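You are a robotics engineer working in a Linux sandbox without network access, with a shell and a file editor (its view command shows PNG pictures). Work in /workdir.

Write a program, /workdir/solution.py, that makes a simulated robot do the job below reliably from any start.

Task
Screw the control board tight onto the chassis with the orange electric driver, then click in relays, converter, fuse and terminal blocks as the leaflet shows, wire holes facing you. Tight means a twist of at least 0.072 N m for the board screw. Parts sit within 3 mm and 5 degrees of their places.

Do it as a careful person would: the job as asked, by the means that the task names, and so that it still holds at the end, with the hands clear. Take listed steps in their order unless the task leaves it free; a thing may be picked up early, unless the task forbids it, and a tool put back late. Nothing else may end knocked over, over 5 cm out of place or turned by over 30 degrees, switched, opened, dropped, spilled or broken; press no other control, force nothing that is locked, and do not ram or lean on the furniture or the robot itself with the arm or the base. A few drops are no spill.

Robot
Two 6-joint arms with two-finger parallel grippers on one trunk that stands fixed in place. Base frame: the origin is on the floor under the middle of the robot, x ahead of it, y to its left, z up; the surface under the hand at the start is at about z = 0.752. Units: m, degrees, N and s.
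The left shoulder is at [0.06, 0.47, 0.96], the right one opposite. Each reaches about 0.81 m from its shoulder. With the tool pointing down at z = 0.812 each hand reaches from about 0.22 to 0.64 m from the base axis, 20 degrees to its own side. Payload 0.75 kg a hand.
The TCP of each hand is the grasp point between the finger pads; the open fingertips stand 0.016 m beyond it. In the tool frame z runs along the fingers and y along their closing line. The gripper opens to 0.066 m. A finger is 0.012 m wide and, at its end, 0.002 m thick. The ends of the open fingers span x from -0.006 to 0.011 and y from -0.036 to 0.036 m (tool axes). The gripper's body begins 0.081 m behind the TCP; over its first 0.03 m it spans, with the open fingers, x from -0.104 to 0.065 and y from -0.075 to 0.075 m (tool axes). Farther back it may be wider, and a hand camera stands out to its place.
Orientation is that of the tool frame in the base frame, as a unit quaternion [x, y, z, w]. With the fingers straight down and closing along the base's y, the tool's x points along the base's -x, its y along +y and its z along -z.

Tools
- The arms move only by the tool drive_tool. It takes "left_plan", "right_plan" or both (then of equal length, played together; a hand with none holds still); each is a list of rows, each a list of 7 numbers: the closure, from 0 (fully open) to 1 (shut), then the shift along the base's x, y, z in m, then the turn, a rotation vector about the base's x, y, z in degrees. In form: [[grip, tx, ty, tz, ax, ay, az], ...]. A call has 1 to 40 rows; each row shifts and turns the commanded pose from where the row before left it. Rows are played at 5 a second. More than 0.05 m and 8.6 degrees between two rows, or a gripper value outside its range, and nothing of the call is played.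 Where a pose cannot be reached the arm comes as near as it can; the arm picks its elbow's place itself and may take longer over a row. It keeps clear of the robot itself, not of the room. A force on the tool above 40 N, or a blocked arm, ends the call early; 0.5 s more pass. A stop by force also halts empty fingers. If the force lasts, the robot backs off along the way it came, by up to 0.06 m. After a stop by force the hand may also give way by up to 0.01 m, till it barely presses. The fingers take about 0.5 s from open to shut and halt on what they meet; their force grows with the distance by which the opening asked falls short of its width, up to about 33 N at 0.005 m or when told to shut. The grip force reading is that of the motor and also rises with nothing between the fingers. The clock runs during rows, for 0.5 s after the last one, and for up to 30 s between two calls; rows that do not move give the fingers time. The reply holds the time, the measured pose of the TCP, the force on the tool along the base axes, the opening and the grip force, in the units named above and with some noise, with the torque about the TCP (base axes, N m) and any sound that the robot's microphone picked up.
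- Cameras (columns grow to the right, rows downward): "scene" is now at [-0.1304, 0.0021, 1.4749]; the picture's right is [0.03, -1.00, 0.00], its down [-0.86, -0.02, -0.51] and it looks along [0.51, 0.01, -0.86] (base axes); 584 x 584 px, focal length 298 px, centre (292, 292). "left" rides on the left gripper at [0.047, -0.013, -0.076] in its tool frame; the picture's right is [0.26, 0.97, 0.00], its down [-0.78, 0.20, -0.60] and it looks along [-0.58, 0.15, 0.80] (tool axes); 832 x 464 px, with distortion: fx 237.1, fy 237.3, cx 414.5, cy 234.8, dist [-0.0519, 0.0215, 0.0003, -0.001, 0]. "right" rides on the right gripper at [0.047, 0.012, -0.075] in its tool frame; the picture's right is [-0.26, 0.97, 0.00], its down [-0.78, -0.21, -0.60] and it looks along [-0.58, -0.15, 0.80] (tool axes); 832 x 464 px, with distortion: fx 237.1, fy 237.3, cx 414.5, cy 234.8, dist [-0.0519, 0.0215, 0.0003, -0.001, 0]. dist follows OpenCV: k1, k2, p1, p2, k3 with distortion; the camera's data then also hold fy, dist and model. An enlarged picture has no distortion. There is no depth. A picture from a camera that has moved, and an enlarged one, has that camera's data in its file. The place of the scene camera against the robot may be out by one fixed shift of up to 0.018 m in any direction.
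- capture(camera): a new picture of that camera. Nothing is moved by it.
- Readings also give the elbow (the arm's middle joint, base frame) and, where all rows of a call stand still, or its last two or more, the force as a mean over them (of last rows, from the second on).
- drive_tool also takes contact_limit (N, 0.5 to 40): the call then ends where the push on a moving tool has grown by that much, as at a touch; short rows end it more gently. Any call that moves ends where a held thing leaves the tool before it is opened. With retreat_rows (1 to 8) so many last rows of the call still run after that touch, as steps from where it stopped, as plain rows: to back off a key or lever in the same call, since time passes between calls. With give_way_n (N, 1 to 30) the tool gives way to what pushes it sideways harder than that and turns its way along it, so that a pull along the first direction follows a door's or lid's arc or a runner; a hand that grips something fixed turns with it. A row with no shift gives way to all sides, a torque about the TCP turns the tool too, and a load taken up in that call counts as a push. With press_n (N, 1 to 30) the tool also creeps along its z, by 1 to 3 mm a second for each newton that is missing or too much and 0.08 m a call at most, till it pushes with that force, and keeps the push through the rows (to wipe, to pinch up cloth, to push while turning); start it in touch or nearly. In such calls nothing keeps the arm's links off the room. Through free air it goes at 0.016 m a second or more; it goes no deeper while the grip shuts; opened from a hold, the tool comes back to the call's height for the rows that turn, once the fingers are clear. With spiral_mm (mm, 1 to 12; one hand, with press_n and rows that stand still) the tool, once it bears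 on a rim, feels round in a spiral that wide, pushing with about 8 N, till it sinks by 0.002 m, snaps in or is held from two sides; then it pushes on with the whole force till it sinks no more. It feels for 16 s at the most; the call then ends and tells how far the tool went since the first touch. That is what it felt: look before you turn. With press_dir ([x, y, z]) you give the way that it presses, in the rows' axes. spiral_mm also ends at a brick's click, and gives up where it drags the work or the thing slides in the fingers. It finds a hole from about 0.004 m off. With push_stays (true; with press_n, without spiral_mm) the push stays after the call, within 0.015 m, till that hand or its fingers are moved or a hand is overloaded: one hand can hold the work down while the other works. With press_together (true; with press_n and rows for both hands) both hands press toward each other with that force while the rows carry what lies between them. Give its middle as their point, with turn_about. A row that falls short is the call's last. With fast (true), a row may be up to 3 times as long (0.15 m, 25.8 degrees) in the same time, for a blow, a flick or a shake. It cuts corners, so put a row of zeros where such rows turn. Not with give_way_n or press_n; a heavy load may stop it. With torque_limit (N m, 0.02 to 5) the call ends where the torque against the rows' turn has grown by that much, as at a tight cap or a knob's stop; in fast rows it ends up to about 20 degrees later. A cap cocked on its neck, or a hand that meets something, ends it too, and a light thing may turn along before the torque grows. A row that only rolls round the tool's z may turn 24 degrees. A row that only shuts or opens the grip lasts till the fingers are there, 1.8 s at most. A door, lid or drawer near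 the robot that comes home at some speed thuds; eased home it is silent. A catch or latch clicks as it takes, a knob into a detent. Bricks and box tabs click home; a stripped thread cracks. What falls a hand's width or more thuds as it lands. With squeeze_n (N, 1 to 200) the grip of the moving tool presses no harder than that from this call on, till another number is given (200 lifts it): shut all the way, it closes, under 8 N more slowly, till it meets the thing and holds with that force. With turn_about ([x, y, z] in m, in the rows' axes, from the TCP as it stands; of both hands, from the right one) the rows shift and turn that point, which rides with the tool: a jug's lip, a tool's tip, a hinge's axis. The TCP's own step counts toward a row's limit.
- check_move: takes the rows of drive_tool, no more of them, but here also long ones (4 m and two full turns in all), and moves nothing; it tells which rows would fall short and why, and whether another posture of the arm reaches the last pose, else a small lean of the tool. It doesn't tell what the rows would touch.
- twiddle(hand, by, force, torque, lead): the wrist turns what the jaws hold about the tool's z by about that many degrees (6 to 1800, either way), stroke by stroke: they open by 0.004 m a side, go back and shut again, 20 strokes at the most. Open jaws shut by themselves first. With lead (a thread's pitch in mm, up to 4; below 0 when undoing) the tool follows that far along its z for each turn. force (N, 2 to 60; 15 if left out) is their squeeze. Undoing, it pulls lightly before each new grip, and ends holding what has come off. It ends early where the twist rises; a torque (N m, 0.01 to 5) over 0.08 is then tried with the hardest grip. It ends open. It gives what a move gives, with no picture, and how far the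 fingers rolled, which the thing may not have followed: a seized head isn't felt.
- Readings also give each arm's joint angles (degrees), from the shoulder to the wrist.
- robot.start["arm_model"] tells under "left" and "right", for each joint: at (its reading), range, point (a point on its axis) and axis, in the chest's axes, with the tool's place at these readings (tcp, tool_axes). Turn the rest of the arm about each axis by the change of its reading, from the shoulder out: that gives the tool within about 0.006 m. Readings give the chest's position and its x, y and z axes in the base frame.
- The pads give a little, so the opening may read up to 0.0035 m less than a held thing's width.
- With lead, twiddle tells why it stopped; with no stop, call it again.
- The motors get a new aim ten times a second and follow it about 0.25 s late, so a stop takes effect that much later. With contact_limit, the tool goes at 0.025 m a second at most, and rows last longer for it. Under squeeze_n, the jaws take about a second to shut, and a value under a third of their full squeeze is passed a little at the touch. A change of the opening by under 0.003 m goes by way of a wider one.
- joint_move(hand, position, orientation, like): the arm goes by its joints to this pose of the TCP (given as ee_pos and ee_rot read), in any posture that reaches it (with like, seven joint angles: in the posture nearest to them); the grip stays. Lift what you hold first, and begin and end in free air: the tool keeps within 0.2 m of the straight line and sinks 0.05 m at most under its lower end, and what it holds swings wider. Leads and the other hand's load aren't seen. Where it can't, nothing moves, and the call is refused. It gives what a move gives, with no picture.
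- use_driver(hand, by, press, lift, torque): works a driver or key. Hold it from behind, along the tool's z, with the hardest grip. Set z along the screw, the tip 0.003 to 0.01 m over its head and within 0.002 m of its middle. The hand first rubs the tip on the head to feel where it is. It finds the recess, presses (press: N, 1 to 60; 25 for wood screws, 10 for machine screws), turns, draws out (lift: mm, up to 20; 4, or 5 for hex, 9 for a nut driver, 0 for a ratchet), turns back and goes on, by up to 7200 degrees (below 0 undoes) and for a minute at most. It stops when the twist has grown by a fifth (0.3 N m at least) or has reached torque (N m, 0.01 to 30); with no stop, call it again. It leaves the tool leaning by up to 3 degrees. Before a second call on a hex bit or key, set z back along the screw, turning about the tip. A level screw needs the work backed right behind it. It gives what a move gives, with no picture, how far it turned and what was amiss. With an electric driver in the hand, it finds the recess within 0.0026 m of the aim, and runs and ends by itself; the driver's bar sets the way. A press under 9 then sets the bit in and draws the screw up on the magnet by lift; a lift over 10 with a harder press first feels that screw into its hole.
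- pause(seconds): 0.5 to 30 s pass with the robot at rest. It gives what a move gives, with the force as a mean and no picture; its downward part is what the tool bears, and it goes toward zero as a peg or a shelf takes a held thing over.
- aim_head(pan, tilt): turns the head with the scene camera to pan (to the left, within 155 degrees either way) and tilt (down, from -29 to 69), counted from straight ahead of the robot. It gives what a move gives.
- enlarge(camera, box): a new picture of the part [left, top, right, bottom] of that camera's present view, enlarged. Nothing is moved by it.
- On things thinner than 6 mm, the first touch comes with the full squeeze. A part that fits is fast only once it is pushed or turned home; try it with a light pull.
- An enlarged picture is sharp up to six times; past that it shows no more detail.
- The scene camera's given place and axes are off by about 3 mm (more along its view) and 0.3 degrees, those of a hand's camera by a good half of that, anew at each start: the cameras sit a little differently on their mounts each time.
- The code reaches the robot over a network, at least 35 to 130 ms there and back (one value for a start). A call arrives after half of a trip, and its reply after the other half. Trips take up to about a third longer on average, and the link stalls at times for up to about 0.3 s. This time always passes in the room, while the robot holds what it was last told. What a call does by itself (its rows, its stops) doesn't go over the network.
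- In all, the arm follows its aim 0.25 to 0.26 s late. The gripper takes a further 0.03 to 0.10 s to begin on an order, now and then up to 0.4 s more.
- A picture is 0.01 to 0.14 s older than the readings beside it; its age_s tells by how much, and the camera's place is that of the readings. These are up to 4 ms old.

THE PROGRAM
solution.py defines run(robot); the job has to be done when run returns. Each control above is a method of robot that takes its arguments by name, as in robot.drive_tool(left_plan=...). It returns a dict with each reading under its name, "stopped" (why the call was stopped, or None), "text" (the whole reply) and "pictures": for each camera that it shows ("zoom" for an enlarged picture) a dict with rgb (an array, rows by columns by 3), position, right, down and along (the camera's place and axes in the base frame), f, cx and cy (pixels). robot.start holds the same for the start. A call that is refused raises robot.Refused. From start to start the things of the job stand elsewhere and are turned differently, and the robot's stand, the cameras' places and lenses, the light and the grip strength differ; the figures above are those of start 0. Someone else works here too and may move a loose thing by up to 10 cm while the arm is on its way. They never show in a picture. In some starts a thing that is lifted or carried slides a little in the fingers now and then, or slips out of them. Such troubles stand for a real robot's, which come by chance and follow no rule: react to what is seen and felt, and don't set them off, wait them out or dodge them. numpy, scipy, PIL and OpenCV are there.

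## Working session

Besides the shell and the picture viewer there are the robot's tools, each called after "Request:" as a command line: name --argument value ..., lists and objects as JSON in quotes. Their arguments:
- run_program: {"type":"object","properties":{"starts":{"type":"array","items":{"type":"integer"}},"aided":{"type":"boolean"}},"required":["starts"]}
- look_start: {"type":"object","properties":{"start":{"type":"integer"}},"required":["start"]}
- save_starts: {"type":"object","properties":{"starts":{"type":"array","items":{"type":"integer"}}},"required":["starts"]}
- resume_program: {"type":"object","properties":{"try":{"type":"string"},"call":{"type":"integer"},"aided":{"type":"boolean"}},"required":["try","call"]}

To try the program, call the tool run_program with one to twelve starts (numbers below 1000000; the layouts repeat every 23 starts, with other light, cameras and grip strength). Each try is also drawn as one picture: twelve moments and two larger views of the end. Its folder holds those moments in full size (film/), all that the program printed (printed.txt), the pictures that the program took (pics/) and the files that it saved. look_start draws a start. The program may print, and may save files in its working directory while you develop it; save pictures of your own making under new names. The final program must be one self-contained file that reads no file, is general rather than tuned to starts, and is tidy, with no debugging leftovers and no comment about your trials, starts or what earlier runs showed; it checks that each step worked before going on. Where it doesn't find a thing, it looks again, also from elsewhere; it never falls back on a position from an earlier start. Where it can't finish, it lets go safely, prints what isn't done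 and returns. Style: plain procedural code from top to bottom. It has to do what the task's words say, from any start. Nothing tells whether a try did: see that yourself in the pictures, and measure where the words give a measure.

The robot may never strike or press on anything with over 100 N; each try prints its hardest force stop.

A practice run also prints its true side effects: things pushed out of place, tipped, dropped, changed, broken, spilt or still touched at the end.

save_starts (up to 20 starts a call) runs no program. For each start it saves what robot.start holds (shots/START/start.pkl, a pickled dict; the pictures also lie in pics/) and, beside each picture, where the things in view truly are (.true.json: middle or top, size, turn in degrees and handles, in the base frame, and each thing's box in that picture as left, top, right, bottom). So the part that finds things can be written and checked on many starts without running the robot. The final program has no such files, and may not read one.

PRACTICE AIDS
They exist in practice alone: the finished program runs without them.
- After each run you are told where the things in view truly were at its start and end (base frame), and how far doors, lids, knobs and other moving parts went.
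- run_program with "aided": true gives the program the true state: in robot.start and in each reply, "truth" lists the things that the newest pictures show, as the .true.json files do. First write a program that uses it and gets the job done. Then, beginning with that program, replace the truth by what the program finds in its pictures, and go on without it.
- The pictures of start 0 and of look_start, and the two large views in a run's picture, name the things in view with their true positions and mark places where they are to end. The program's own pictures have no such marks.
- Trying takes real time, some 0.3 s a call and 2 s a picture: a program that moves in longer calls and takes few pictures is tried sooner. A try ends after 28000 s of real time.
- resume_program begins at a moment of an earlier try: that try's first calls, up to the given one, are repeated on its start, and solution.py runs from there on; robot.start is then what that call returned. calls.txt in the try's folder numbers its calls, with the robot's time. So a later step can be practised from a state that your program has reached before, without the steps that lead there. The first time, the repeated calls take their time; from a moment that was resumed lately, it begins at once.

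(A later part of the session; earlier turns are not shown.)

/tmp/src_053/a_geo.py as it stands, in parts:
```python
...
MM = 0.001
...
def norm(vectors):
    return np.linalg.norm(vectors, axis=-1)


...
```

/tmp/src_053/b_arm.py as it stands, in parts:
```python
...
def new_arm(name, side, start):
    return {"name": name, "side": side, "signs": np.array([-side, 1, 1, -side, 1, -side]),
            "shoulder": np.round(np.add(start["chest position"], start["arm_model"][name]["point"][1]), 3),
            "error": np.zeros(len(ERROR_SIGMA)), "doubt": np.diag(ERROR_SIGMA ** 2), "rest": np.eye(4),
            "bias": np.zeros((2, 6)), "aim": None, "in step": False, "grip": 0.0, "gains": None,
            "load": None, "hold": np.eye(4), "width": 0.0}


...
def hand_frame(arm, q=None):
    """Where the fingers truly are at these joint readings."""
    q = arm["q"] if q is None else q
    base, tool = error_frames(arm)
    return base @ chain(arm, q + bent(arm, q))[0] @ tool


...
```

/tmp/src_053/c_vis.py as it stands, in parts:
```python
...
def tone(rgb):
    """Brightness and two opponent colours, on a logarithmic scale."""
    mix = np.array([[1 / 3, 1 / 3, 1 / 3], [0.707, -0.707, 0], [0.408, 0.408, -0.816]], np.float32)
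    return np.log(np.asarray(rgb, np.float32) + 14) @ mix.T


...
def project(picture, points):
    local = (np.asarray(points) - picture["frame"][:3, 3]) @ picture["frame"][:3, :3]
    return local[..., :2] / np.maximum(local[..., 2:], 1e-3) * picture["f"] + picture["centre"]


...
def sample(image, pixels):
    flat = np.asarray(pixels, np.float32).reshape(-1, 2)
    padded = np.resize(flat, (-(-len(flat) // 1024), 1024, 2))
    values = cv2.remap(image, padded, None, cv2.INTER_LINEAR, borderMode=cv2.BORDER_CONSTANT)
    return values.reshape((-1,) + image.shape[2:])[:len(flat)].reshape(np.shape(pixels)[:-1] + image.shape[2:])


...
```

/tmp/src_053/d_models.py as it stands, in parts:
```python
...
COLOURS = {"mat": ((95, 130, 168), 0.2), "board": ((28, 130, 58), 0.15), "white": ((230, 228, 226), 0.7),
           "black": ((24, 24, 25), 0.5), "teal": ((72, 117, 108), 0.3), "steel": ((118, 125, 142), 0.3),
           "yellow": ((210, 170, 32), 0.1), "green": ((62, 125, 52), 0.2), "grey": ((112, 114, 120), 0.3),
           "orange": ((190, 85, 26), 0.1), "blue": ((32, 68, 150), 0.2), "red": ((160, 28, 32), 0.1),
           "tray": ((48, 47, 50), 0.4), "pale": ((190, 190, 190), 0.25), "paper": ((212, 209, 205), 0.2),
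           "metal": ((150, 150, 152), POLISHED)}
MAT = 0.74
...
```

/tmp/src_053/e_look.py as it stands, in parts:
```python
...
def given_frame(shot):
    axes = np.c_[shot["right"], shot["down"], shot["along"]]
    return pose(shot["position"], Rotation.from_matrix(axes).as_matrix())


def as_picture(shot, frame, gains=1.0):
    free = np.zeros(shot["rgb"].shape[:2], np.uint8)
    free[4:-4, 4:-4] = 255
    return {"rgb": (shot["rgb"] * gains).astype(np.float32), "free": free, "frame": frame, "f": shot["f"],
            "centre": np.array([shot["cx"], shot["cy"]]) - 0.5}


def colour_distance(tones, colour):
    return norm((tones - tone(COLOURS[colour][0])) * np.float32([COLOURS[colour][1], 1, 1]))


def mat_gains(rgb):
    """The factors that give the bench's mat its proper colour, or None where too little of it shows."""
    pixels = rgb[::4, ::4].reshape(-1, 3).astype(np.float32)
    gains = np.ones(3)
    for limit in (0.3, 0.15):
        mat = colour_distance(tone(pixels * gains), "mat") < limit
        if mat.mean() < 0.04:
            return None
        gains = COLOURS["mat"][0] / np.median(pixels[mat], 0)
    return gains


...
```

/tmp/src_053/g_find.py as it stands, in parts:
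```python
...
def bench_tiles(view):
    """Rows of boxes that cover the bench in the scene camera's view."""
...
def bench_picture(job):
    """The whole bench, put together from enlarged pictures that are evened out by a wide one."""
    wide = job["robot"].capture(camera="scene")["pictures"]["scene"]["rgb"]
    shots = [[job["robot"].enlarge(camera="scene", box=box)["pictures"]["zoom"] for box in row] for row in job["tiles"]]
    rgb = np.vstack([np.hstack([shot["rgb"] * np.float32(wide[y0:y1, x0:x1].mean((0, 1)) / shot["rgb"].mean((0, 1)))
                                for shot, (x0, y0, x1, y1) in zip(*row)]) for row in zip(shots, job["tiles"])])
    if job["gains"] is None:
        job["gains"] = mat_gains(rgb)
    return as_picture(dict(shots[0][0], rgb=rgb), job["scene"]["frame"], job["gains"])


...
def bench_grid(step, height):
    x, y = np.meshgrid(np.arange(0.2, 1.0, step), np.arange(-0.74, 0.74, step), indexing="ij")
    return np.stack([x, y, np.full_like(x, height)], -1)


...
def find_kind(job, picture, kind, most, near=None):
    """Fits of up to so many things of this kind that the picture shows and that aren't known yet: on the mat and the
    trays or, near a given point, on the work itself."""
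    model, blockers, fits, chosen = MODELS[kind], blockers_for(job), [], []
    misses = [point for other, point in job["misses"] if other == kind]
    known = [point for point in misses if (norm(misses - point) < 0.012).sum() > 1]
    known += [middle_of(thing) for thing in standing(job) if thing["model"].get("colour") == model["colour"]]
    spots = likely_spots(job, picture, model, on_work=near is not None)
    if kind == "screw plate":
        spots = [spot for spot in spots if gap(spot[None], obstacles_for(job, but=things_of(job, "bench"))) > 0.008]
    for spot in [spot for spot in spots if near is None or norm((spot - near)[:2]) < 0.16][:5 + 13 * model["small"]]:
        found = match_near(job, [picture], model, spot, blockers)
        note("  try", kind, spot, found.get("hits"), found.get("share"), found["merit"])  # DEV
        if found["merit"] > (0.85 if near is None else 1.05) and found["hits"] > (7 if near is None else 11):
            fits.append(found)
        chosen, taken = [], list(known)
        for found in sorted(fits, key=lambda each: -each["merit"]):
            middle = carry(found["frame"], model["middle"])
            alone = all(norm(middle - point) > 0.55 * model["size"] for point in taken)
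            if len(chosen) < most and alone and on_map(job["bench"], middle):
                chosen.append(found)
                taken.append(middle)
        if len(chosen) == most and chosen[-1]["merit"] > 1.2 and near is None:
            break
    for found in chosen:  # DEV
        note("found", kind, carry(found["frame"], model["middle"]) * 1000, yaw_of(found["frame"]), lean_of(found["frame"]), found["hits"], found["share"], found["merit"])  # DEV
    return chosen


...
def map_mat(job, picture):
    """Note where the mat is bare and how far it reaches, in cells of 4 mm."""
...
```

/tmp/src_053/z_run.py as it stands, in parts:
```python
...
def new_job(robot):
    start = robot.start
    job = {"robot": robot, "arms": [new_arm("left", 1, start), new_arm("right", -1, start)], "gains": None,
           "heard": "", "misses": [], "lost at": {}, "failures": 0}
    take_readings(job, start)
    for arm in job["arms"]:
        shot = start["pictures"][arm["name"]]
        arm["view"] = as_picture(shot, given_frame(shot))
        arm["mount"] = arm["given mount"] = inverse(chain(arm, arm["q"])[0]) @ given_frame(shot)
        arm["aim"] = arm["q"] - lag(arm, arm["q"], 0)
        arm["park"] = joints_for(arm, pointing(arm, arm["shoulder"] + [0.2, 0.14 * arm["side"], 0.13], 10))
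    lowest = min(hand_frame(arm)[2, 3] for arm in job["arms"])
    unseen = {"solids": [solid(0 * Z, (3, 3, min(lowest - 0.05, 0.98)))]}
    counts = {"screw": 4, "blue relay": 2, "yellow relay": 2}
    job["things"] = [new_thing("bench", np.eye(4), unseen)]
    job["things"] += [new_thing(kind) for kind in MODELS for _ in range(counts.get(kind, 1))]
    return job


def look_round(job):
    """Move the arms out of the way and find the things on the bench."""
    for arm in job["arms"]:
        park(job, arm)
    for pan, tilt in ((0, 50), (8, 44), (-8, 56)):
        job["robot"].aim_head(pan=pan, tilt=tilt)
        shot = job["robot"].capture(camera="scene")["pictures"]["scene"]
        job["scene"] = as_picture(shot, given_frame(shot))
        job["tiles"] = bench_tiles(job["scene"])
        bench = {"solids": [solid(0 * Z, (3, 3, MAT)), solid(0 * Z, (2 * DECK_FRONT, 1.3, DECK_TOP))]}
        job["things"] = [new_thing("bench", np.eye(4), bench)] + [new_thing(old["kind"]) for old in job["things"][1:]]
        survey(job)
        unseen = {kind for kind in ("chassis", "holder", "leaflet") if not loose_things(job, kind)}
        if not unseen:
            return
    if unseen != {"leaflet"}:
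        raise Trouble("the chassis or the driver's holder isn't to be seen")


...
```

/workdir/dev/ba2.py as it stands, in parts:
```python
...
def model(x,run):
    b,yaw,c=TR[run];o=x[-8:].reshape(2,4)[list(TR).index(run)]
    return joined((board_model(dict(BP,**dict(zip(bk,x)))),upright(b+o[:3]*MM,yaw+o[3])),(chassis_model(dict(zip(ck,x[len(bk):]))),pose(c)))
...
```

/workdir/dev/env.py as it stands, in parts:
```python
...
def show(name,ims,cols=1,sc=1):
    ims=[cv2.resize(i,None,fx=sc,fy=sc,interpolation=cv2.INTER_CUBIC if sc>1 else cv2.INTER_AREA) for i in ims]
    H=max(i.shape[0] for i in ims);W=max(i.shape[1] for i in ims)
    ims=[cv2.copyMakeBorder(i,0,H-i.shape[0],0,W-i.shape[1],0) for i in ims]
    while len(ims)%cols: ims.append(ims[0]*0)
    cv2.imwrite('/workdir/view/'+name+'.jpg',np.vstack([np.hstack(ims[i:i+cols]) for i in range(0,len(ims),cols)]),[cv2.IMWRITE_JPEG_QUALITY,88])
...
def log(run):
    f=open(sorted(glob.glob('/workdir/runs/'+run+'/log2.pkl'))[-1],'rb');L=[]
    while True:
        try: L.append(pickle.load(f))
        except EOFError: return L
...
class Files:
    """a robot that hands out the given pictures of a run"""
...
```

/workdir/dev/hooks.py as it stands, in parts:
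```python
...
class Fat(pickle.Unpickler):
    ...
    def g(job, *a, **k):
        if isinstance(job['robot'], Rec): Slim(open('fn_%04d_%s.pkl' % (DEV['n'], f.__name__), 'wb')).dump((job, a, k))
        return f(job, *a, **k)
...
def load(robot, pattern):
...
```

View /workdir/view/a.jpg

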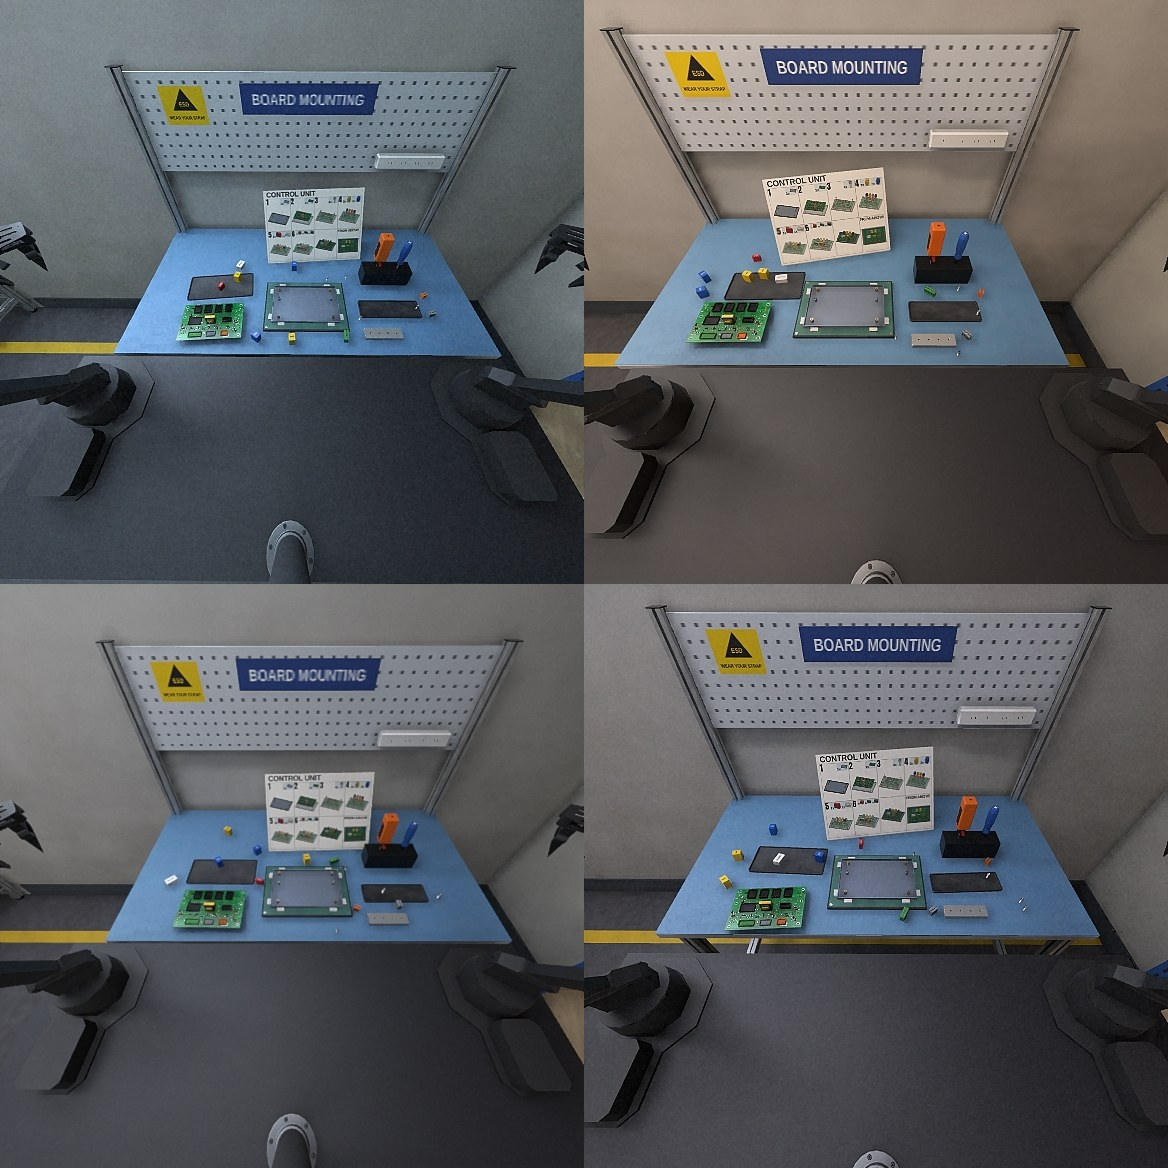

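```bash
cd /workdir && sed -n 76,135p src/e_look.py && grep -n "^def project" -A8 src/*.py && grep -n "^def sample" -A10 src/*.py
```

```text
def hand_picture(job, arm, points=None, focal=700):
    """A picture from a hand's camera, the whole view or the part round the points, with the fingers masked."""
    view = dict(arm["view"], frame=hand_frame(arm) @ arm["mount"])
    box = [0, 0, *view["free"].shape[::-1]] if points is None else zoom_box(view, points, focal)
    shot = job["robot"].enlarge(camera=arm["name"], box=box)["pictures"]["zoom"]
    arm["q"] = sharpen_joints(arm, arm["q"], given_frame(shot) @ inverse(arm["given mount"]))
    if arm["gains"] is None:
        arm["gains"] = mat_gains(shot["rgb"])
    picture = as_picture(shot, hand_frame(arm) @ arm["mount"], 1.0 if arm["gains"] is None else arm["gains"])
    picture["whole"] = picture["free"].copy()
    for finger in finger_outline(arm["opening"], mm(0, 75)):
        paint(picture["free"], picture, carry(hand_frame(arm), around(finger, 1.2 * MM)), 0)
    mask_arm(picture, other_arm(job, arm))
    return picture


def standing(job, but=()):
    """The things whose places are known and that no hand holds."""
    out = [*but, *(arm["load"] for arm in job["arms"])]
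    return [thing for thing in job["things"] if thing["frame"] is not None and not any(thing is o for o in out)]


def solids_of(things):
    return [box for thing in things for box in placed(thing["model"]["solids"], thing["frame"])]


def load_solids(arm):
    return placed(arm["load"]["model"]["solids"], hand_frame(arm) @ arm["hold"]) if arm["load"] else []


def gripper_solids(arm):
    """Camera, rail, bracket and motor in the tool frame."""
    return [solid(mm(52, -12.5 * arm["side"], -98), mm(28, 30, 33)), solid(mm(2, 0, -125), mm(64, 150, 44)),
            solid(mm(-66, 0, -135), mm(76, 50, 52)), solid(mm(0, 0, -215), mm(80, 80, 90))]


def finger_solids(opening):
    solids = []
    for near, far in ((0, 10), (10, 24), (24, 45), (45, 70)):
        for finger in finger_outline(opening, mm(near, far)).reshape(2, -1, 3):
            low, high = finger.min(0) - Z * 0.027 * (far == 70), finger.max(0)
            solids.append((pose((low + high) / 2), (high - low) / 2))
    return solids


def link_solids(arm, q):
    points = chain(arm, q)[2]
    solids = []
    for start, end in ((points[1], points[2]), (points[2], points[3])):
        along, across = unit(end - start), turn(Z, q[0])[:, 1]
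        solids.append((pose((start + end) / 2, np.c_[np.cross(across, along), across, along]), mm(40, 45, 175)))
    return solids


def arm_solids(arm, q=None):
    q = arm["q"] if q is None else q
    return placed(gripper_solids(arm) + finger_solids(arm["opening"]), hand_frame(arm, q)) + link_solids(arm, q)


def other_arm(job, arm):
src/c_vis.py:106:def project(picture, points):
src/c_vis.py-107-    local = (np.asarray(points) - picture["frame"][:3, 3]) @ picture["frame"][:3, :3]
src/c_vis.py-108-    return local[..., :2] / np.maximum(local[..., 2:], 1e-3) * picture["f"] + picture["centre"]
src/c_vis.py-109-
src/c_vis.py-110-
src/c_vis.py-111-def rays(picture, pixels):
src/c_vis.py-112-    flat = (np.asarray(pixels, float) - picture["centre"]) / picture["f"]
src/c_vis.py-113-    return unit(np.concatenate([flat, np.ones_like(flat[..., :1])], -1) @ picture["frame"][:3, :3].T)
src/c_vis.py-114-
src/c_vis.py:122:def sample(image, pixels):
src/c_vis.py-123-    flat = np.asarray(pixels, np.float32).reshape(-1, 2)
src/c_vis.py-124-    padded = np.resize(flat, (-(-len(flat) // 1024), 1024, 2))
src/c_vis.py-125-    values = cv2.remap(image, padded, None, cv2.INTER_LINEAR, borderMode=cv2.BORDER_CONSTANT)
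src/c_vis.py-126-    return values.reshape((-1,) + image.shape[2:])[:len(flat)].reshape(np.shape(pixels)[:-1] + image.shape[2:])
src/c_vis.py-127-
src/c_vis.py-128-
src/c_vis.py-129-def packed(solids):
src/c_vis.py-130-    return np.reshape([centre for centre, _ in solids], (-1, 4, 4)), np.reshape([half for _, half in solids], (-1, 3))
src/c_vis.py-131-
src/c_vis.py-132-
```

```bash
cd /workdir && python3 - <<'EOF'
import sys;sys.path.insert(0,'dev');from sub import *
sub('src/e_look.py','''def mat_gains(rgb):
    """The factors that give the bench's mat its proper colour, or None where too little of it shows."""
    pixels = rgb[::4, ::4].reshape(-1, 3).astype(np.float32)
    gains = np.ones(3)
    for limit in (0.3, 0.15):
        mat = colour_distance(tone(pixels * gains), "mat") < limit
        if mat.mean() < 0.04:
            return None
        gains = COLOURS["mat"][0] / np.median(pixels[mat], 0)
    return gains
''','''def mat_gains(picture):
    """The factors that give the mat its proper colour, or None where too little of it shows. Whatever the light, the
    mat makes up the bluer part of the bench's middle."""
    pixels = project(picture, bench_grid(5 * MM, MAT)[30:110, 50:-50])
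    bench = sample(picture["rgb"], pixels)[sample(picture["free"], pixels) > 250]
    mat = bench[np.argsort(tone(bench)[:, 1:].sum(1))][len(bench) // 10:len(bench) // 3]
    colours = picture["rgb"][::4, ::4].reshape(-1, 3)
    for _ in range(3):
        if len(mat) < 200:
            return None
        gains = COLOURS["mat"][0] / np.median(mat, 0)
        mat = colours[colour_distance(tone(colours * gains), "mat") < 0.15]
    return gains
''')
sub('src/e_look.py','''    if arm["gains"] is None:
        arm["gains"] = mat_gains(shot["rgb"])
    picture = as_picture(shot, hand_frame(arm) @ arm["mount"], 1.0 if arm["gains"] is None else arm["gains"])
''','''    frame = hand_frame(arm) @ arm["mount"]
    if arm["gains"] is None:
        arm["gains"] = mat_gains(as_picture(shot, frame))
    picture = as_picture(shot, frame, 1.0 if arm["gains"] is None else arm["gains"])
''')
sub('src/g_find.py','''    if job["gains"] is None:
        job["gains"] = mat_gains(rgb)
    return as_picture(dict(shots[0][0], rgb=rgb), job["scene"]["frame"], job["gains"])
''','''    whole = dict(shots[0][0], rgb=rgb)
    if job["gains"] is None:
        job["gains"] = mat_gains(as_picture(whole, job["scene"]["frame"]))
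    return as_picture(whole, job["scene"]["frame"], job["gains"])
''')
sub('src/z_run.py','''        job["tiles"] = bench_tiles(job["scene"])
''','''        job["tiles"], job["gains"] = bench_tiles(job["scene"]), None
''')
sub('src/z_run.py','''new_arm("right", -1, start)], "gains": None,
           "heard": "", "misses": []''','''new_arm("right", -1, start)], "heard": "",
           "misses": []''')
EOF
cat > /tmp/g2.py <<'EOF'
exec(open('/workdir/dev/env.py').read())
def old(rgb):
    pixels = rgb[::4, ::4].reshape(-1, 3).astype(np.float32)
    gains = np.ones(3)
    for limit in (0.3, 0.15):
        mat = colour_distance(tone(pixels * gains), "mat") < limit
        if mat.mean() < 0.04:
            return None
        gains = COLOURS["mat"][0] / np.median(pixels[mat], 0)
    return gains
def ld(f):
    p=json.load(open(f[:-4]+'.json'));p['rgb']=cv2.imread(f)[:,:,::-1];return p
G=[];H=[];ims=[]
for r in sorted(glob.glob('runs/0[345]*')):
    fs=sorted(glob.glob(r+'/pics/*.png'),key=lambda f:int(os.path.basename(f).split('_')[0]))[3:]
    if len(fs)<30 or 'scene' not in fs[0] or 'scene' not in fs[1]: continue
    w=ld(fs[1]);view=as_picture(w,given_frame(w));tiles=bench_tiles(view);n=sum(map(len,tiles))
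    job={'robot':Files(os.path.basename(r),[int(os.path.basename(f).split('_')[0]) for f in fs[1:2+n]]),'tiles':tiles,'gains':None,'scene':view}
    pic=bench_picture(job);g=job['gains'];o=old(pic['rgb']/g)
    G.append(g)
    if o is None or np.abs(np.log(g/o)).max()>0.015: print(r,'scene',g.round(2),o if o is None else o.round(2))
    # first hand pictures
    seen=0;last=None
    for f in fs[2+n:2+n+24]:
        p=json.load(open(f[:-4]+'.json'))
        cam=p.get('camera') or p.get('of')
        if norm(np.array(p['position'])-w['position'])<0.01: continue
        if p['f']>330: continue
        p=ld(f);g=mat_gains(as_picture(p,given_frame(p)));o=old(p['rgb']);H.append(g)
        if g is None or o is None or np.abs(np.log(g/o)).max()>0.03: print(f,'hand',g,o);ims.append(p['rgb'][:,:,::-1])
G=np.array(G);print(len(G),G.min(0),G.max(0));H=np.array([h for h in H if h is not None]);print(len(H),H.min(0),H.max(0))
if ims: show('a',ims[:12],3,.5)
EOF
time python3 /tmp/g2.py 2>&1 | tail -60
```

```text
runs/053_start295/pics/049_zoom.png hand [3.17 4.06 5.25] [0.65 0.67 0.72]
runs/053_start296/pics/031_zoom.png hand [1.22 1.3  1.37] [1.07 1.24 1.38]
runs/053_start296/pics/040_zoom.png hand [1.28 1.34 1.38] [1.23 1.4  1.5 ]
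runs/053_start296/pics/042_zoom.png hand [1.14 1.15 1.17] [1.23 1.55 1.81]
runs/053_start296/pics/052_zoom.png hand [1.13 1.16 1.19] [1.1  1.12 1.14]
runs/053_start296/pics/060_zoom.png hand [1.9  1.78 2.58] [1.25 1.31 1.38]
runs/053_start297/pics/040_zoom.png hand [0.8  0.97 1.11] [0.84 0.96 1.09]
runs/053_start297/pics/043_zoom.png hand [1.17 1.15 1.83] [0.85 0.97 1.11]
runs/053_start298/pics/049_zoom.png hand [1.42 1.04 2.21] [0.8  0.86 0.92]
runs/053_start298/pics/058_zoom.png hand [1.3  1.27 1.89] [0.91 0.96 1.03]
runs/053_start299/pics/040_zoom.png hand [0.94 1.18 1.44] [1.09 1.17 1.26]
runs/053_start299/pics/057_zoom.png hand [0.98 1.05 1.13] [0.97 1.02 1.09]
runs/053_start300/pics/022_zoom.png hand [1.22 1.26 1.33] [1.34 1.26 1.31]
runs/053_start300/pics/024_zoom.png hand [1.19 1.19 1.25] [1.27 1.19 1.24]
runs/053_start300/pics/026_zoom.png hand [1.4  1.26 1.79] [1.08 1.05 1.09]
runs/053_start300/pics/031_zoom.png hand [1.01 1.07 1.22] [1.16 1.16 1.2 ]
runs/053_start300/pics/035_zoom.png hand [1.07 0.98 0.95] [1.04 1.07 1.16]
runs/053_start300/pics/037_zoom.png hand [1.07 0.98 0.95] [1.04 1.07 1.17]
runs/053_start300/pics/040_zoom.png hand [1.64 1.31 1.75] [0.99 1.09 1.21]
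runs/053_start300/pics/043_zoom.png hand [1.1  1.   0.97] [1.17 1.33 1.46]
runs/053_start300/pics/045_zoom.png hand [1.02 0.93 0.9 ] [0.93 0.98 1.08]
runs/053_start300/pics/048_zoom.png hand [0.92 0.84 0.82] [2.32 2.83 3.36]
runs/053_start300/pics/049_zoom.png hand [0.99 0.89 0.87] [1.9  2.36 2.85]
runs/053_start300/pics/052_zoom.png hand [1.07 0.96 0.94] [2.02 2.55 3.05]
runs/054_start301/pics/023_zoom.png hand [1.06 1.14 1.55] [1.02 1.07 1.11]
runs/054_start301/pics/037_zoom.png hand [1.04 1.25 1.41] [1.07 1.25 1.35]
runs/054_start301/pics/040_zoom.png hand [1.02 1.07 1.11] [1.01 1.14 1.17]
runs/054_start301/pics/042_zoom.png hand [0.93 1.02 1.1 ] [0.96 1.02 1.06]
runs/054_start301/pics/050_zoom.png hand [0.84 1.13 1.31] [0.71 0.79 0.83]
runs/054_start302/pics/022_zoom.png hand [1.23 1.24 1.24] [1.19 1.23 1.24]
runs/054_start302/pics/031_zoom.png hand [1.25 1.27 1.28] [1.14 1.24 1.3 ]
runs/054_start302/pics/040_zoom.png hand [1.02 1.09 1.13] [1.01 1.17 1.32]
runs/054_start302/pics/043_zoom.png hand [1.25 1.26 1.28] [1.25 1.38 1.44]
runs/054_start303 scene [1.16 1.02 0.96] [1.11 1.33 1.56]
runs/054_start303/pics/022_scene.png hand [1.23 1.1  1.04] [1.28 1.57 1.85]
runs/054_start303/pics/023_scene.png hand [1.25 1.1  1.04] [1.2  1.48 1.75]
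runs/054_start303/pics/041_scene.png hand [1.13 1.02 0.98] [1.23 1.53 1.85]
runs/054_start303/pics/042_scene.png hand [1.13 1.02 0.98] [1.22 1.53 1.87]
runs/054_start304/pics/026_zoom.png hand [1.4  1.35 1.34] [1.36 1.34 1.42]
runs/054_start304/pics/028_zoom.png hand [1.1  1.12 1.13] [1.   1.11 1.15]
runs/054_start304/pics/037_zoom.png hand [0.9  0.96 1.  ] [0.91 1.04 1.1 ]
runs/054_start304/pics/039_zoom.png hand [1.03 1.06 1.06] [1.14 1.38 1.62]
runs/054_start304/pics/060_zoom.png hand [2.88 3.51 4.2 ] [1.44 1.4  1.53]
runs/054_start305/pics/040_zoom.png hand [1.   1.2  1.38] [1.02 1.19 1.29]
runs/054_start305/pics/043_zoom.png hand [1.01 1.03 1.04] [1.07 1.38 1.58]
runs/054_start306/pics/023_zoom.png hand [1.32 1.43 1.98] [1.14 1.2  1.24]
runs/054_start306/pics/028_zoom.png hand [1.25 1.31 1.33] [1.07 1.25 1.32]
runs/054_start306/pics/046_zoom.png hand [1.7  1.46 2.15] [0.91 1.   1.07]
runs/054_start306/pics/049_zoom.png hand [1.61 1.37 2.02] [0.86 0.94 1.  ]
runs/054_start307/pics/042_zoom.png hand [1.28 1.24 1.17] [1.38 1.62 1.81]
runs/054_start307/pics/047_zoom.png hand [1.58 1.37 1.75] [1.22 1.18 1.13]
runs/054_start307/pics/048_zoom.png hand None [1.2  1.17 1.13]
runs/054_start307/pics/051_zoom.png hand [2.88 3.61 4.2 ] [1.12 1.08 1.04]
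runs/054_start308/pics/039_zoom.png hand [1.3  1.35 1.38] [1.28 1.35 1.33]
runs/054_start308/pics/041_zoom.png hand [1.42 1.31 1.24] [1.48 1.71 1.85]
runs/054_start308/pics/047_zoom.png hand [2.44 1.78 2.43] [1.12 1.07 1.06]
runs/054_start308/pics/048_zoom.png hand [2.07 1.51 2.1 ] [0.98 0.96 0.94]
runs/054_start308/pics/051_zoom.png hand [2.02 1.53 2.3 ] [1.02 0.98 0.98]
216 [0.72 0.74 0.74] [1.35 1.45 1.53]
3455 [0.7  0.7  0.72] [13.57 10.83 18.67]
real	2m21.279s
user	2m45.234s
sys	0m7.141s
```

```bash
cd /workdir && cat runs/054_start304/pics/026_zoom.json | tr -d '\n ' | cut -c1-700; echo; cat runs/054_start304/pics/000_left.json | tr -d '\n ' | cut -c1-700; echo; sed -n 17,50p runs/053_start296/calls.txt | tr '\n' ';'; ls runs/053_start296/pics/*.png | sed -n 14,40p | xargs -n1 basename | tr '\n' ' '
```

```text
{"position":[0.3187,-0.0052,0.9036],"right":[0.1639,0.9793,0.119],"down":[0.5082,-0.1872,0.8406],"along":[0.8455,-0.0773,-0.5284],"f":228.4,"cx":413.6,"cy":233.3,"age_s":0.039}

{"position":[0.3052,0.2149,1.1554],"right":[-0.2528,0.9674,0.0135],"down":[0.7818,0.1961,0.5918],"along":[0.57,0.1602,-0.8059],"f":237.1,"cx":414.5,"cy":234.8,"fy":237.3,"dist":[-0.0519,0.0215,0.0003,-0.001,0],"model":"radial","age_s":0.028}

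17 11.2 s enlarge;18 21.7 s drive_tool;19 21.8 s enlarge;20 21.9 s enlarge;21 22.1 s enlarge;22 25.0 s drive_tool;23 25.0 s enlarge;24 29.4 s drive_tool;25 29.5 s enlarge;26 32.4 s drive_tool;27 32.4 s enlarge;28 37.3 s drive_tool;29 41.9 s drive_tool;30 41.9 s enlarge;31 42.0 s enlarge;32 42.1 s enlarge;33 45.2 s drive_tool;34 45.3 s enlarge;35 49.7 s drive_tool;36 49.8 s enlarge;37 53.1 s drive_tool;38 53.1 s enlarge;39 64.8 s drive_tool;40 64.8 s enlarge;41 64.9 s enlarge;42 65.0 s enlarge;43 67.4 s drive_tool;44 67.5 s enlarge;45 69.3 s drive_tool;46 70.2 s drive_tool;47 72.2 s drive_tool;48 76.3 s drive_tool;49 80.7 s drive_tool;50 80.8 s enlarge;018_zoom.png 019_zoom.png 022_zoom.png 023_zoom.png 024_zoom.png 026_zoom.png 029_zoom.png 031_zoom.png 035_zoom.png 036_zoom.png 037_zoom.png 040_zoom.png 042_zoom.png 045_zoom.png 048_zoom.png 049_zoom.png 050_zoom.png 052_zoom.png 060_zoom.png 061_zoom.png 062_zoom.png 064_zoom.png 065_zoom.png 067_zoom.png 068_zoom.png 069_zoom.png 070_zoom.png 
```

```bash
cd /workdir && python3 - <<'EOF'
import sys;sys.path.insert(0,'dev');from sub import *
sub('src/e_look.py','''def mat_gains(picture):
    """The factors that give the mat its proper colour, or None where too little of it shows. Whatever the light, the
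    mat makes up the bluer part of the bench's middle."""
    pixels = project(picture, bench_grid(5 * MM, MAT)[30:110, 50:-50])
''','''def mat_gains(picture, points):
    """The factors that give the mat its proper colour, or None where too little of it shows. Whatever the light, the
    mat is the bluer part of what is seen at these points of the bench."""
    pixels = project(picture, points)
''')
sub('src/e_look.py','''mat_gains(as_picture(shot, frame))''','''mat_gains(as_picture(shot, frame), bench_grid(4 * MM, MAT)[job["bare"] > 0])''')
sub('src/g_find.py','''mat_gains(as_picture(whole, job["scene"]["frame"]))''','''mat_gains(as_picture(whole, job["scene"]["frame"]), bench_grid(5 * MM, MAT)[30:110, 50:-50])''')
s=open('/tmp/g2.py').read()
a=s.index("    seen=0");b=s.index("G=np.array(G)")
s=s[:a]+'''    map_mat(job,pic)
    rest=fs[2+n:2+n+30];num=[int(os.path.basename(f).split('_')[0]) for f in rest]
    firsts=[f for f,k in zip(rest,num) if k-1 not in num and k+1 in num and k+2 in num][:2]
    for f in firsts:
        if 'scene' in f: continue
        p=ld(f);g=mat_gains(as_picture(p,given_frame(p)),bench_grid(4 * MM, MAT)[job["bare"] > 0]);o=old(p['rgb']);H.append(g)
        if g is None or o is None or np.abs(np.log(g/o)).max()>0.06:
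            print(f,'hand',g,o);ims+=[np.clip(p['rgb']*x,0,255).astype(np.uint8)[:,:,::-1] for x in (g,o)]
'''+s[b:].replace("ims[:12],3,.5","ims[-24:],4,.42")
open('/tmp/g2.py','w').write(s)
EOF
time python3 /tmp/g2.py 2>&1 | tail -70
```

```text
runs/030_start81/pics/022_zoom.png hand [1.42 1.46 1.51] [1.3  1.43 1.53]
runs/031_start102 scene [0.82 0.75 0.74] [0.81 0.76 0.76]
runs/031_start117 scene [0.98 0.91 0.85] [0.96 0.92 0.88]
runs/032_start102 scene [0.83 0.75 0.74] [0.81 0.76 0.76]
runs/032_start117 scene [0.98 0.92 0.86] [0.95 0.92 0.88]
runs/032_start121/pics/020_zoom.png hand [1.23 1.27 1.28] [1.16 1.26 1.28]
runs/032_start123/pics/019_zoom.png hand [0.93 0.99 1.01] [0.87 0.99 1.03]
runs/034_start132 scene [0.9  0.86 0.82] [0.88 0.87 0.86]
runs/034_start139/pics/021_zoom.png hand [1.38 1.37 1.35] [1.22 1.33 1.37]
runs/036_start140/pics/032_zoom.png hand [1.14 1.04 0.99] [1.12 1.09 1.06]
runs/036_start150/pics/022_zoom.png hand [1.38 1.47 1.5 ] [1.27 1.44 1.53]
runs/037_start152/pics/021_zoom.png hand [1.09 1.1  1.13] [1.02 1.09 1.15]
runs/037_start152/pics/047_zoom.png hand [4.13 5.2  6.46] [1.16 1.15 1.17]
runs/038_start205/pics/020_zoom.png hand [1.14 1.15 1.15] [1.06 1.15 1.17]
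runs/038_start206 scene [1.1  1.04 0.99] [1.09 1.05 1.02]
runs/040_start168/pics/034_zoom.png hand [1.44 1.31 1.27] [1.38 1.37 1.37]
runs/040_start169 scene [1.09 1.01 0.93] [0.93 0.96 0.93]
runs/040_start171/pics/021_zoom.png hand [1.48 1.49 1.54] [1.32 1.43 1.54]
runs/041_start177/pics/035_zoom.png hand [1.36 1.25 1.21] [1.34 1.31 1.29]
runs/042_start194/pics/022_zoom.png hand [0.97 1.02 1.  ] [0.89 0.98 1.01]
runs/043_start213/pics/022_zoom.png hand [1.14 1.2  1.24] [1.06 1.15 1.24]
runs/043_start215/pics/020_zoom.png hand [1.32 1.34 1.3 ] [1.2  1.29 1.3 ]
runs/043_start219/pics/022_zoom.png hand [1.03 1.08 1.14] [0.94 1.07 1.16]
runs/044_start223 scene [1.25 1.2  1.14] [1.24 1.21 1.16]
runs/044_start228 scene [1.3  1.19 1.1 ] [1.28 1.21 1.12]
runs/045_start240/pics/035_zoom.png hand [0.99 0.93 0.87] [1.01 1.08 1.17]
runs/047_start263/pics/021_zoom.png hand [1.36 1.4  1.45] [1.23 1.37 1.46]
runs/047_start286/pics/021_zoom.png hand [1.1  1.11 1.07] [1.03 1.1  1.09]
runs/048_start261/pics/034_zoom.png hand [1.1  1.05 1.03] [1.07 1.11 1.11]
runs/049_start261/pics/034_zoom.png hand [1.1  1.06 1.03] [1.07 1.1  1.11]
runs/051_start276 scene [1.08 1.   0.95] [1.04 1.02 0.98]
runs/053_start290/pics/021_zoom.png hand [1.32 1.29 1.25] [1.22 1.26 1.25]
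runs/053_start300/pics/035_zoom.png hand [1.07 0.98 0.95] [1.04 1.07 1.16]
runs/054_start303 scene [1.16 1.02 0.96] [1.11 1.33 1.56]
216 [0.72 0.74 0.74] [1.35 1.45 1.53]
429 [0.81 0.81 0.83] [4.13 5.2  6.46]
real	1m14.304s
user	1m50.011s
sys	0m4.050s
```

View /workdir/view/a.jpg

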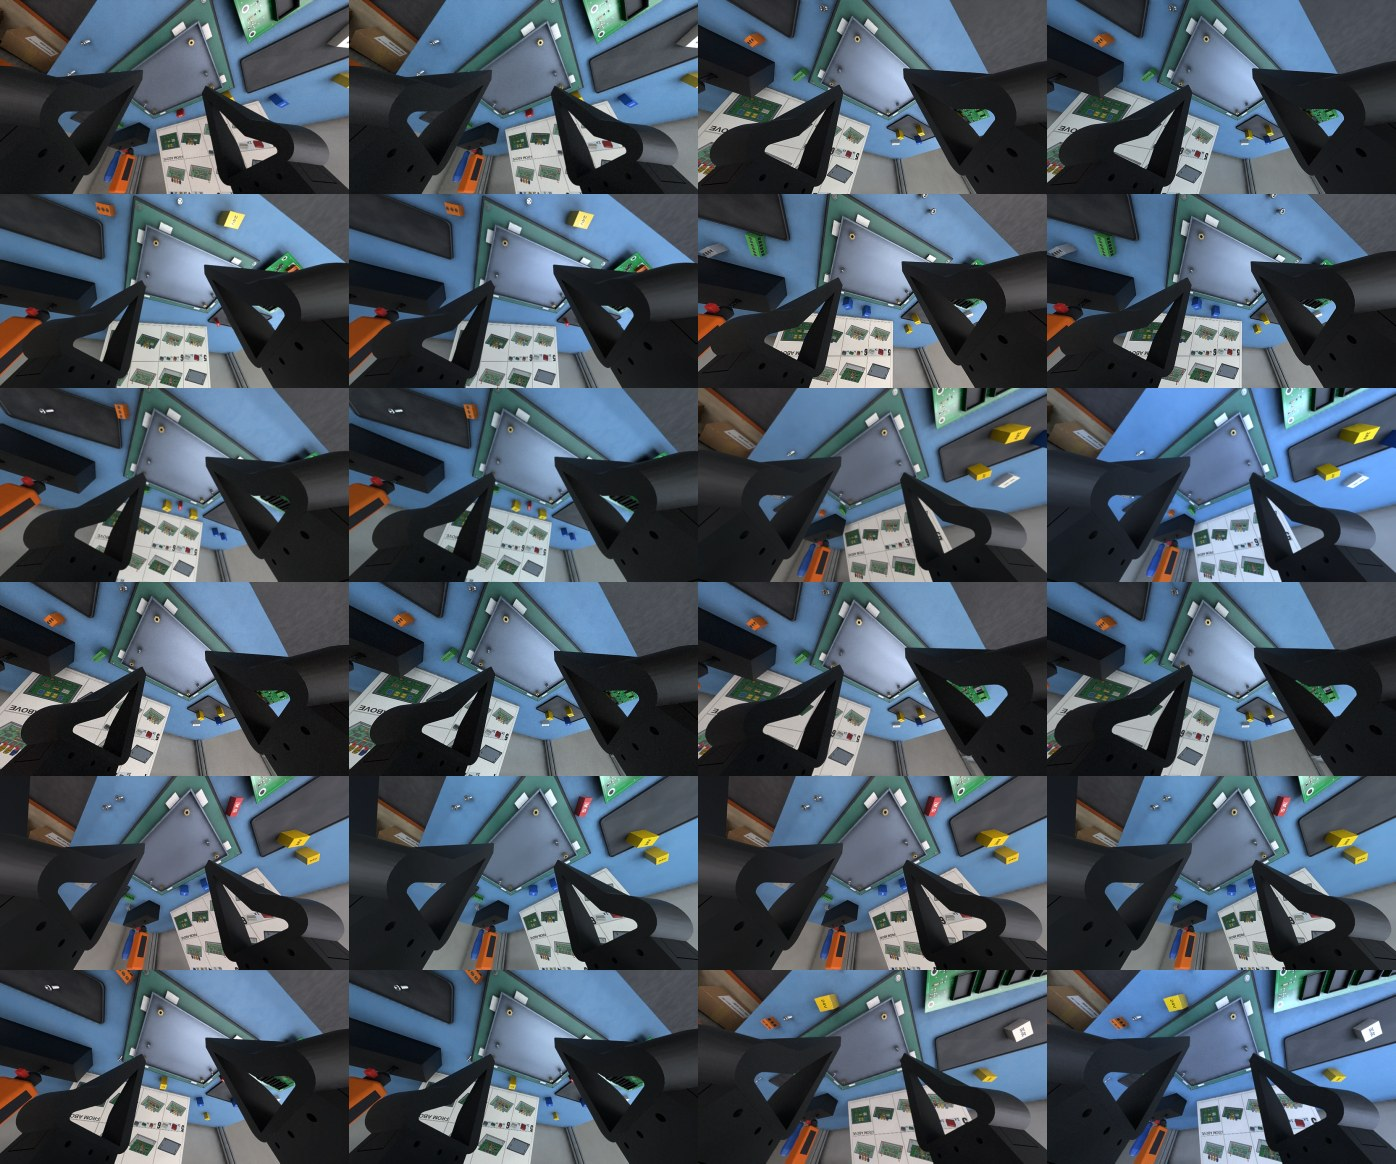

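```bash
cd /workdir && export OMP_NUM_THREADS=1 OPENBLAS_NUM_THREADS=1; (P=0 N=2 python3 dev/tsurvey.py '054_start*' '052_start*' '051_start*' > /tmp/o0.txt 2>&1 &  P=1 N=2 python3 dev/tsurvey.py '054_start*' '052_start*' '051_start*' > /tmp/o1.txt 2>&1; wait); sort /tmp/o0.txt /tmp/o1.txt | cut -c1-260; grep -h "found chassis" /tmp/find_05*.txt | awk '{print $(NF-2),$NF}' | sort -n | tr '\n' ';'
```

```text
051_start268 | 8s | 1.15 1.28 1.3 1.07 1.23 1.23 1.16 1.16 | leaflet [-26.9   2.2   0. ] yaw 0 lean 0/0 [0. 0.] | screw [ 7.5 -3.9 -6.3] yaw 0 lean 82/0 [0. 0.]
051_start269 | 9s | 1.16 1.27 1.3 1.07 1.17 1.24 1.14 1.26 | leaflet [-27.3   3.1   0. ] yaw 1 lean 0/0 [0. 0.] | relay tray [-4. -2.  0.] yaw 1 lean 0/0 [0. 0.] | blue relay [-4.6 -2.6  0.5] yaw 0 lean 0/0 [1. 2.]
051_start270 | 7s | 1.14 1.09 1.21 1.02 1.14 1.24 1.26 1.28 | leaflet [-27.3   0.8   0. ] yaw 0 lean 0/0 [0. 0.]
051_start271 | 8s | 1.14 1.26 1.3 1.07 1.13 1.25 1.24 1.17 | leaflet [-26.9  -1.1   0. ] yaw -0 lean 0/0 [0. 0.] | green terminal block [ 0.5 -0.3 -0. ] yaw 1 lean 0/0 [1.   0.18]
051_start272 | 7s | 1.15 1.24 1.28 1.07 1.25 1.2 1.22 1.12
051_start273 | 7s | 1.12 1.27 1.3 1.07 1.25 1.23 1.14 1.28
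051_start274 | 7s | 1.13 1.23 1.29 1.07 1.12 1.24 1.25 1.17 | green terminal block [ 0.4 -0.6 -0. ] yaw 0 lean 0/0 [0.   0.28]
051_start275 | 7s | 1.13 1.25 1.29 1.07 1.28 1.23 1.15 1.21 | leaflet [-26.8  -1.3   0. ] yaw 0 lean 0/0 [0. 0.]
051_start276 | 7s | 1.13 1.19 1.31 1.07 1.18 1.24 1.06 1.17
051_start277 | 6s | 1.15 1.27 1.3 1.07 1.29 1.25 1.27 1.23
051_start278 | 12s | 1.06 1.27 1.2 1.02 1.22 1.26 1.2 1.13 | yellow relay [-0.   1.3  0.5] yaw 4 lean 0/0 [1. 2.]
051_start279 | 7s | 1.13 1.22 1.29 1.06 1.21 1.26 1.19 1.21
052_start280 | 8s | 1.13 1.3 1.28 1.06 1.18 1.22 1.27 1.17 | leaflet [-26.5  -4.1   0. ] yaw -1 lean 0/0 [0. 0.] | converter [ 4.4  0.  -0. ] yaw 0 lean 0/0 [0.99 1.99]
052_start281 | 7s | 1.13 1.26 1.3 1.07 1.14 1.25 1.26 1.23 | leaflet [-26.7  -3.5   0. ] yaw -0 lean 0/0 [0. 0.]
052_start282 | 7s | 1.18 1.23 1.3 1.07 1.27 1.24 1.11 1.25
052_start283 | 7s | 1.1 1.3 1.3 1.07 1.2 1.25 1.26 1.27 | leaflet [-25.8   2.8   0. ] yaw 1 lean 0/0 [0. 0.]
052_start284 | 7s | 1.15 1.27 1.3 1.07 1.2 1.23 1.25 1.16 | leaflet [-26.6  -1.7   0. ] yaw -1 lean 0/0 [0. 0.]
052_start285 | 8s | 1.1 1.15 1.29 1.07 1.17 1.25 1.24 1.24 | screw [ 5.2  1.3 -6.3] yaw 0 lean 82/0 [0. 0.]
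052_start287 | 8s | 1.08 1.24 1.28 1.06 1.2 1.26 1.22 1.04 | leaflet [-26.5   2.7   0. ] yaw 1 lean 0/0 [0. 0.] | screw [-0.8 -0.1 -0. ] yaw 0 lean 0/13 [0. 0.]
052_start288 | 6s | 1.16 1.3 1.3 1.02 1.14 1.22 1.27 1.15
054_start301 | 6s | 1.09 1.27 1.21 1.02 1.2 1.24 1.22 1.27 | leaflet [-25.8   1.2   0. ] yaw 1 lean 0/0 [0. 0.] | yellow relay [0.2 0.8 0.5] yaw 4 lean 0/0 [1. 2.] | orange terminal block [-0.1 -0.7 -0. ] yaw 2 lean 0/0 [0.  0.3]
054_start302 | 7s | 1.18 1.27 1.28 1.06 1.25 1.25 1.18 1.22
054_start303 | 9s | 1.11 1.16 1.29 1.06 1.14 1.21 1.25 1.16 | converter [ 4.1 -0.9 -0. ] yaw 0 lean 0/0 [0.95 1.95]
054_start304 | 7s | 1.17 1.22 1.3 1.07 1.2 1.26 1.26 1.22 | leaflet [-27.2  -5.1   0. ] yaw -1 lean 0/0 [0. 0.]
054_start305 | 7s | 1.19 1.28 1.31 1.07 1.27 1.25 1.12 1.29
054_start306 | 6s | 1.09 1.3 1.29 1.07 1.23 1.26 1.25 1.21
054_start307 | 9s | 1.1 1.29 1.23 1.07 1.21 1.22 1.23 1.13 | leaflet [-26.4  -3.7   0. ] yaw -1 lean 0/0 [0. 0.]
054_start308 | 7s | 1.14 1.22 1.3 1.07 1.28 1.26 1.25 1.25
319 1.06;325 1.08;330 1.09;330 1.1;331 1.1;332 1.1;333 1.09;335 1.12;339 1.11;339 1.13;340 1.13;341 1.13;344 1.13;346 1.14;347 1.13;348 1.14;349 1.15;354 1.13;354 1.16;355 1.15;356 1.17;361 1.18;365 1.16;379 1.15;380 1.14;388 1.15;395 1.18;397 1.19;
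```

```bash
cd /workdir && python3 - <<'EOF'
import sys;sys.path.insert(0,'dev');from sub import *
sub('src/g_find.py','''    for spot in [spot for spot in spots if near is None or norm((spot - near)[:2]) < 0.16][:5 + 13 * model["small"]]:
''','''    least_merit, least_hits = (0.85, 150 if kind == "chassis" else 7) if near is None else (1.05, 11)
    for spot in [spot for spot in spots if near is None or norm((spot - near)[:2]) < 0.16][:5 + 13 * model["small"]]:
''')
sub('src/g_find.py','''        if found["merit"] > (0.85 if near is None else 1.05) and found["hits"] > (7 if near is None else 11):''','''        if found["merit"] > least_merit and found["hits"] > least_hits:''')
EOF
./final.sh && cp solution.py dev/cand_055.py && rm -rf /tmp/src_055 && cp -r src /tmp/src_055; cat dev/faults3.py; for s in 304 305 307; do echo == $s; grep -n "While\|Not done\|FAULT\|fault" runs/054_start$s/printed.txt | cut -c1-170 | head -24; done
```

```text
2776 solution.py

FAULT = {'rng': None, 'next': None, 'now': None}
_travel, _play, _steps_of, _attempt = travel, play, steps_of, attempt
def steps_of(job):
    FAULT['rng'] = np.random.default_rng(int(abs(job['robot'].start['left_ee_pos'][0] * 1e4) + abs(job['robot'].start['right_ee_pos'][1] * 1e7)))
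    return _steps_of(job)[:9]
def attempt(job, name, *a):
    FAULT['next'] = FAULT['rng'].uniform(0.05, 1) if 'board' in name or 'screw' in name and FAULT['rng'].random() < 0.7 else None
    return _attempt(job, name, *a)
def travel(job, arm, *a, **k):
    if arm['load'] and FAULT['next']: FAULT['now'], FAULT['next'] = FAULT['next'], None
    return _travel(job, arm, *a, **k)
def play(job, arm, aims, grips=None, **o):
    if FAULT['now'] is not None and arm['load']:
        k = max(1, int(FAULT['now'] * len(aims))); share = FAULT['now']; FAULT['now'] = None
        _play(job, arm, list(aims[:k]))
        print('While DROP', arm['load']['kind'], round(share, 2), load_frame(arm)[:3, 3], DEV['n'])
        _play(job, arm, [arm['aim']] * 4, [1 - (arm['width'] + 0.004) / 0.066] * 4)
        _play(job, arm, [arm['aim']], [1.0])
        aims = list(aims[k - 1:]); grips = None
    return _play(job, arm, aims, grips, **o)
== 304
2:While DROP board 0.29 [0.42 0.27 0.81] 66
3:While DROP screw 0.4 [ 0.44 -0.27  0.83] 156
4:While DROP screw 0.5 [ 0.51 -0.15  0.89] 230
5:While DROP screw 0.5 [ 0.56 -0.12  0.79] 316
6:While trying to set a screw at (63, -100): the screw doesn't go in
7:While trying to set a screw at (-63, -100): no screw is to be seen
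8:While trying to set a screw at (-63, -100): the fingers didn't close on the screw as they should
9:While trying to set a screw at (-63, -100): no screw is to be seen
10:While DROP blue relay 0.61 [0.39 0.09 0.82] 732
11:While trying to set a screw at (-63, -100): the screw isn't where it was seen
12:While trying to set a screw at (-63, -100): no screw is to be seen
13:While trying to set a screw at (-63, -100): no screw is to be seen
14:While trying to set a screw at (-63, -100): no screw is to be seen
15:While trying to set a screw at (-63, -100): no screw is to be seen
== 305
2:While DROP board 0.72 [ 0.53 -0.02  0.85] 48
3:While DROP screw 0.63 [ 0.54 -0.    0.83] 105
4:While trying to set a screw at (-63, -100): no screw is to be seen
5:While trying to set a screw at (-63, -100): no screw is to be seen
6:While trying to set a screw at (-63, -100): the screw isn't where it was seen
7:While trying to set a screw at (-63, -100): no screw is to be seen
8:While trying to set a screw at (-63, -100): no hand can get at the screw
9:While trying to set a screw at (-63, -100): no screw is to be seen
10:While trying to set a screw at (-63, -100): no screw is to be seen
11:While trying to set a screw at (-63, -100): no screw is to be seen
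12:While trying to set a screw at (-63, -100): no screw is to be seen
== 307
2:While DROP board 0.85 [ 0.43 -0.03  0.82] 48
3:While DROP screw 0.56 [0.4  0.   0.81] 106
4:While DROP screw 0.14 [0.35 0.12 0.79] 165
5:While DROP screw 0.78 [ 0.43 -0.19  0.8 ] 225
6:While trying to set a screw at (-63, -100): the screw isn't where it was seen
7:While trying to set a screw at (-63, -100): no screw is to be seen
8:While trying to set a screw at (-63, -100): no screw is to be seen
9:While trying to set a screw at (-63, -100): no screw is to be seen
10:While trying to set a screw at (-63, -100): no screw is to be seen
11:While trying to set a screw at (-63, -100): the screw isn't where it was seen
12:While trying to set a screw at (-63, -100): the screw isn't where it was seen
13:While trying to set a screw at (-63, -100): no screw is to be seen
14:While trying to set a screw at (-63, -100): the screw isn't where it was seen
```

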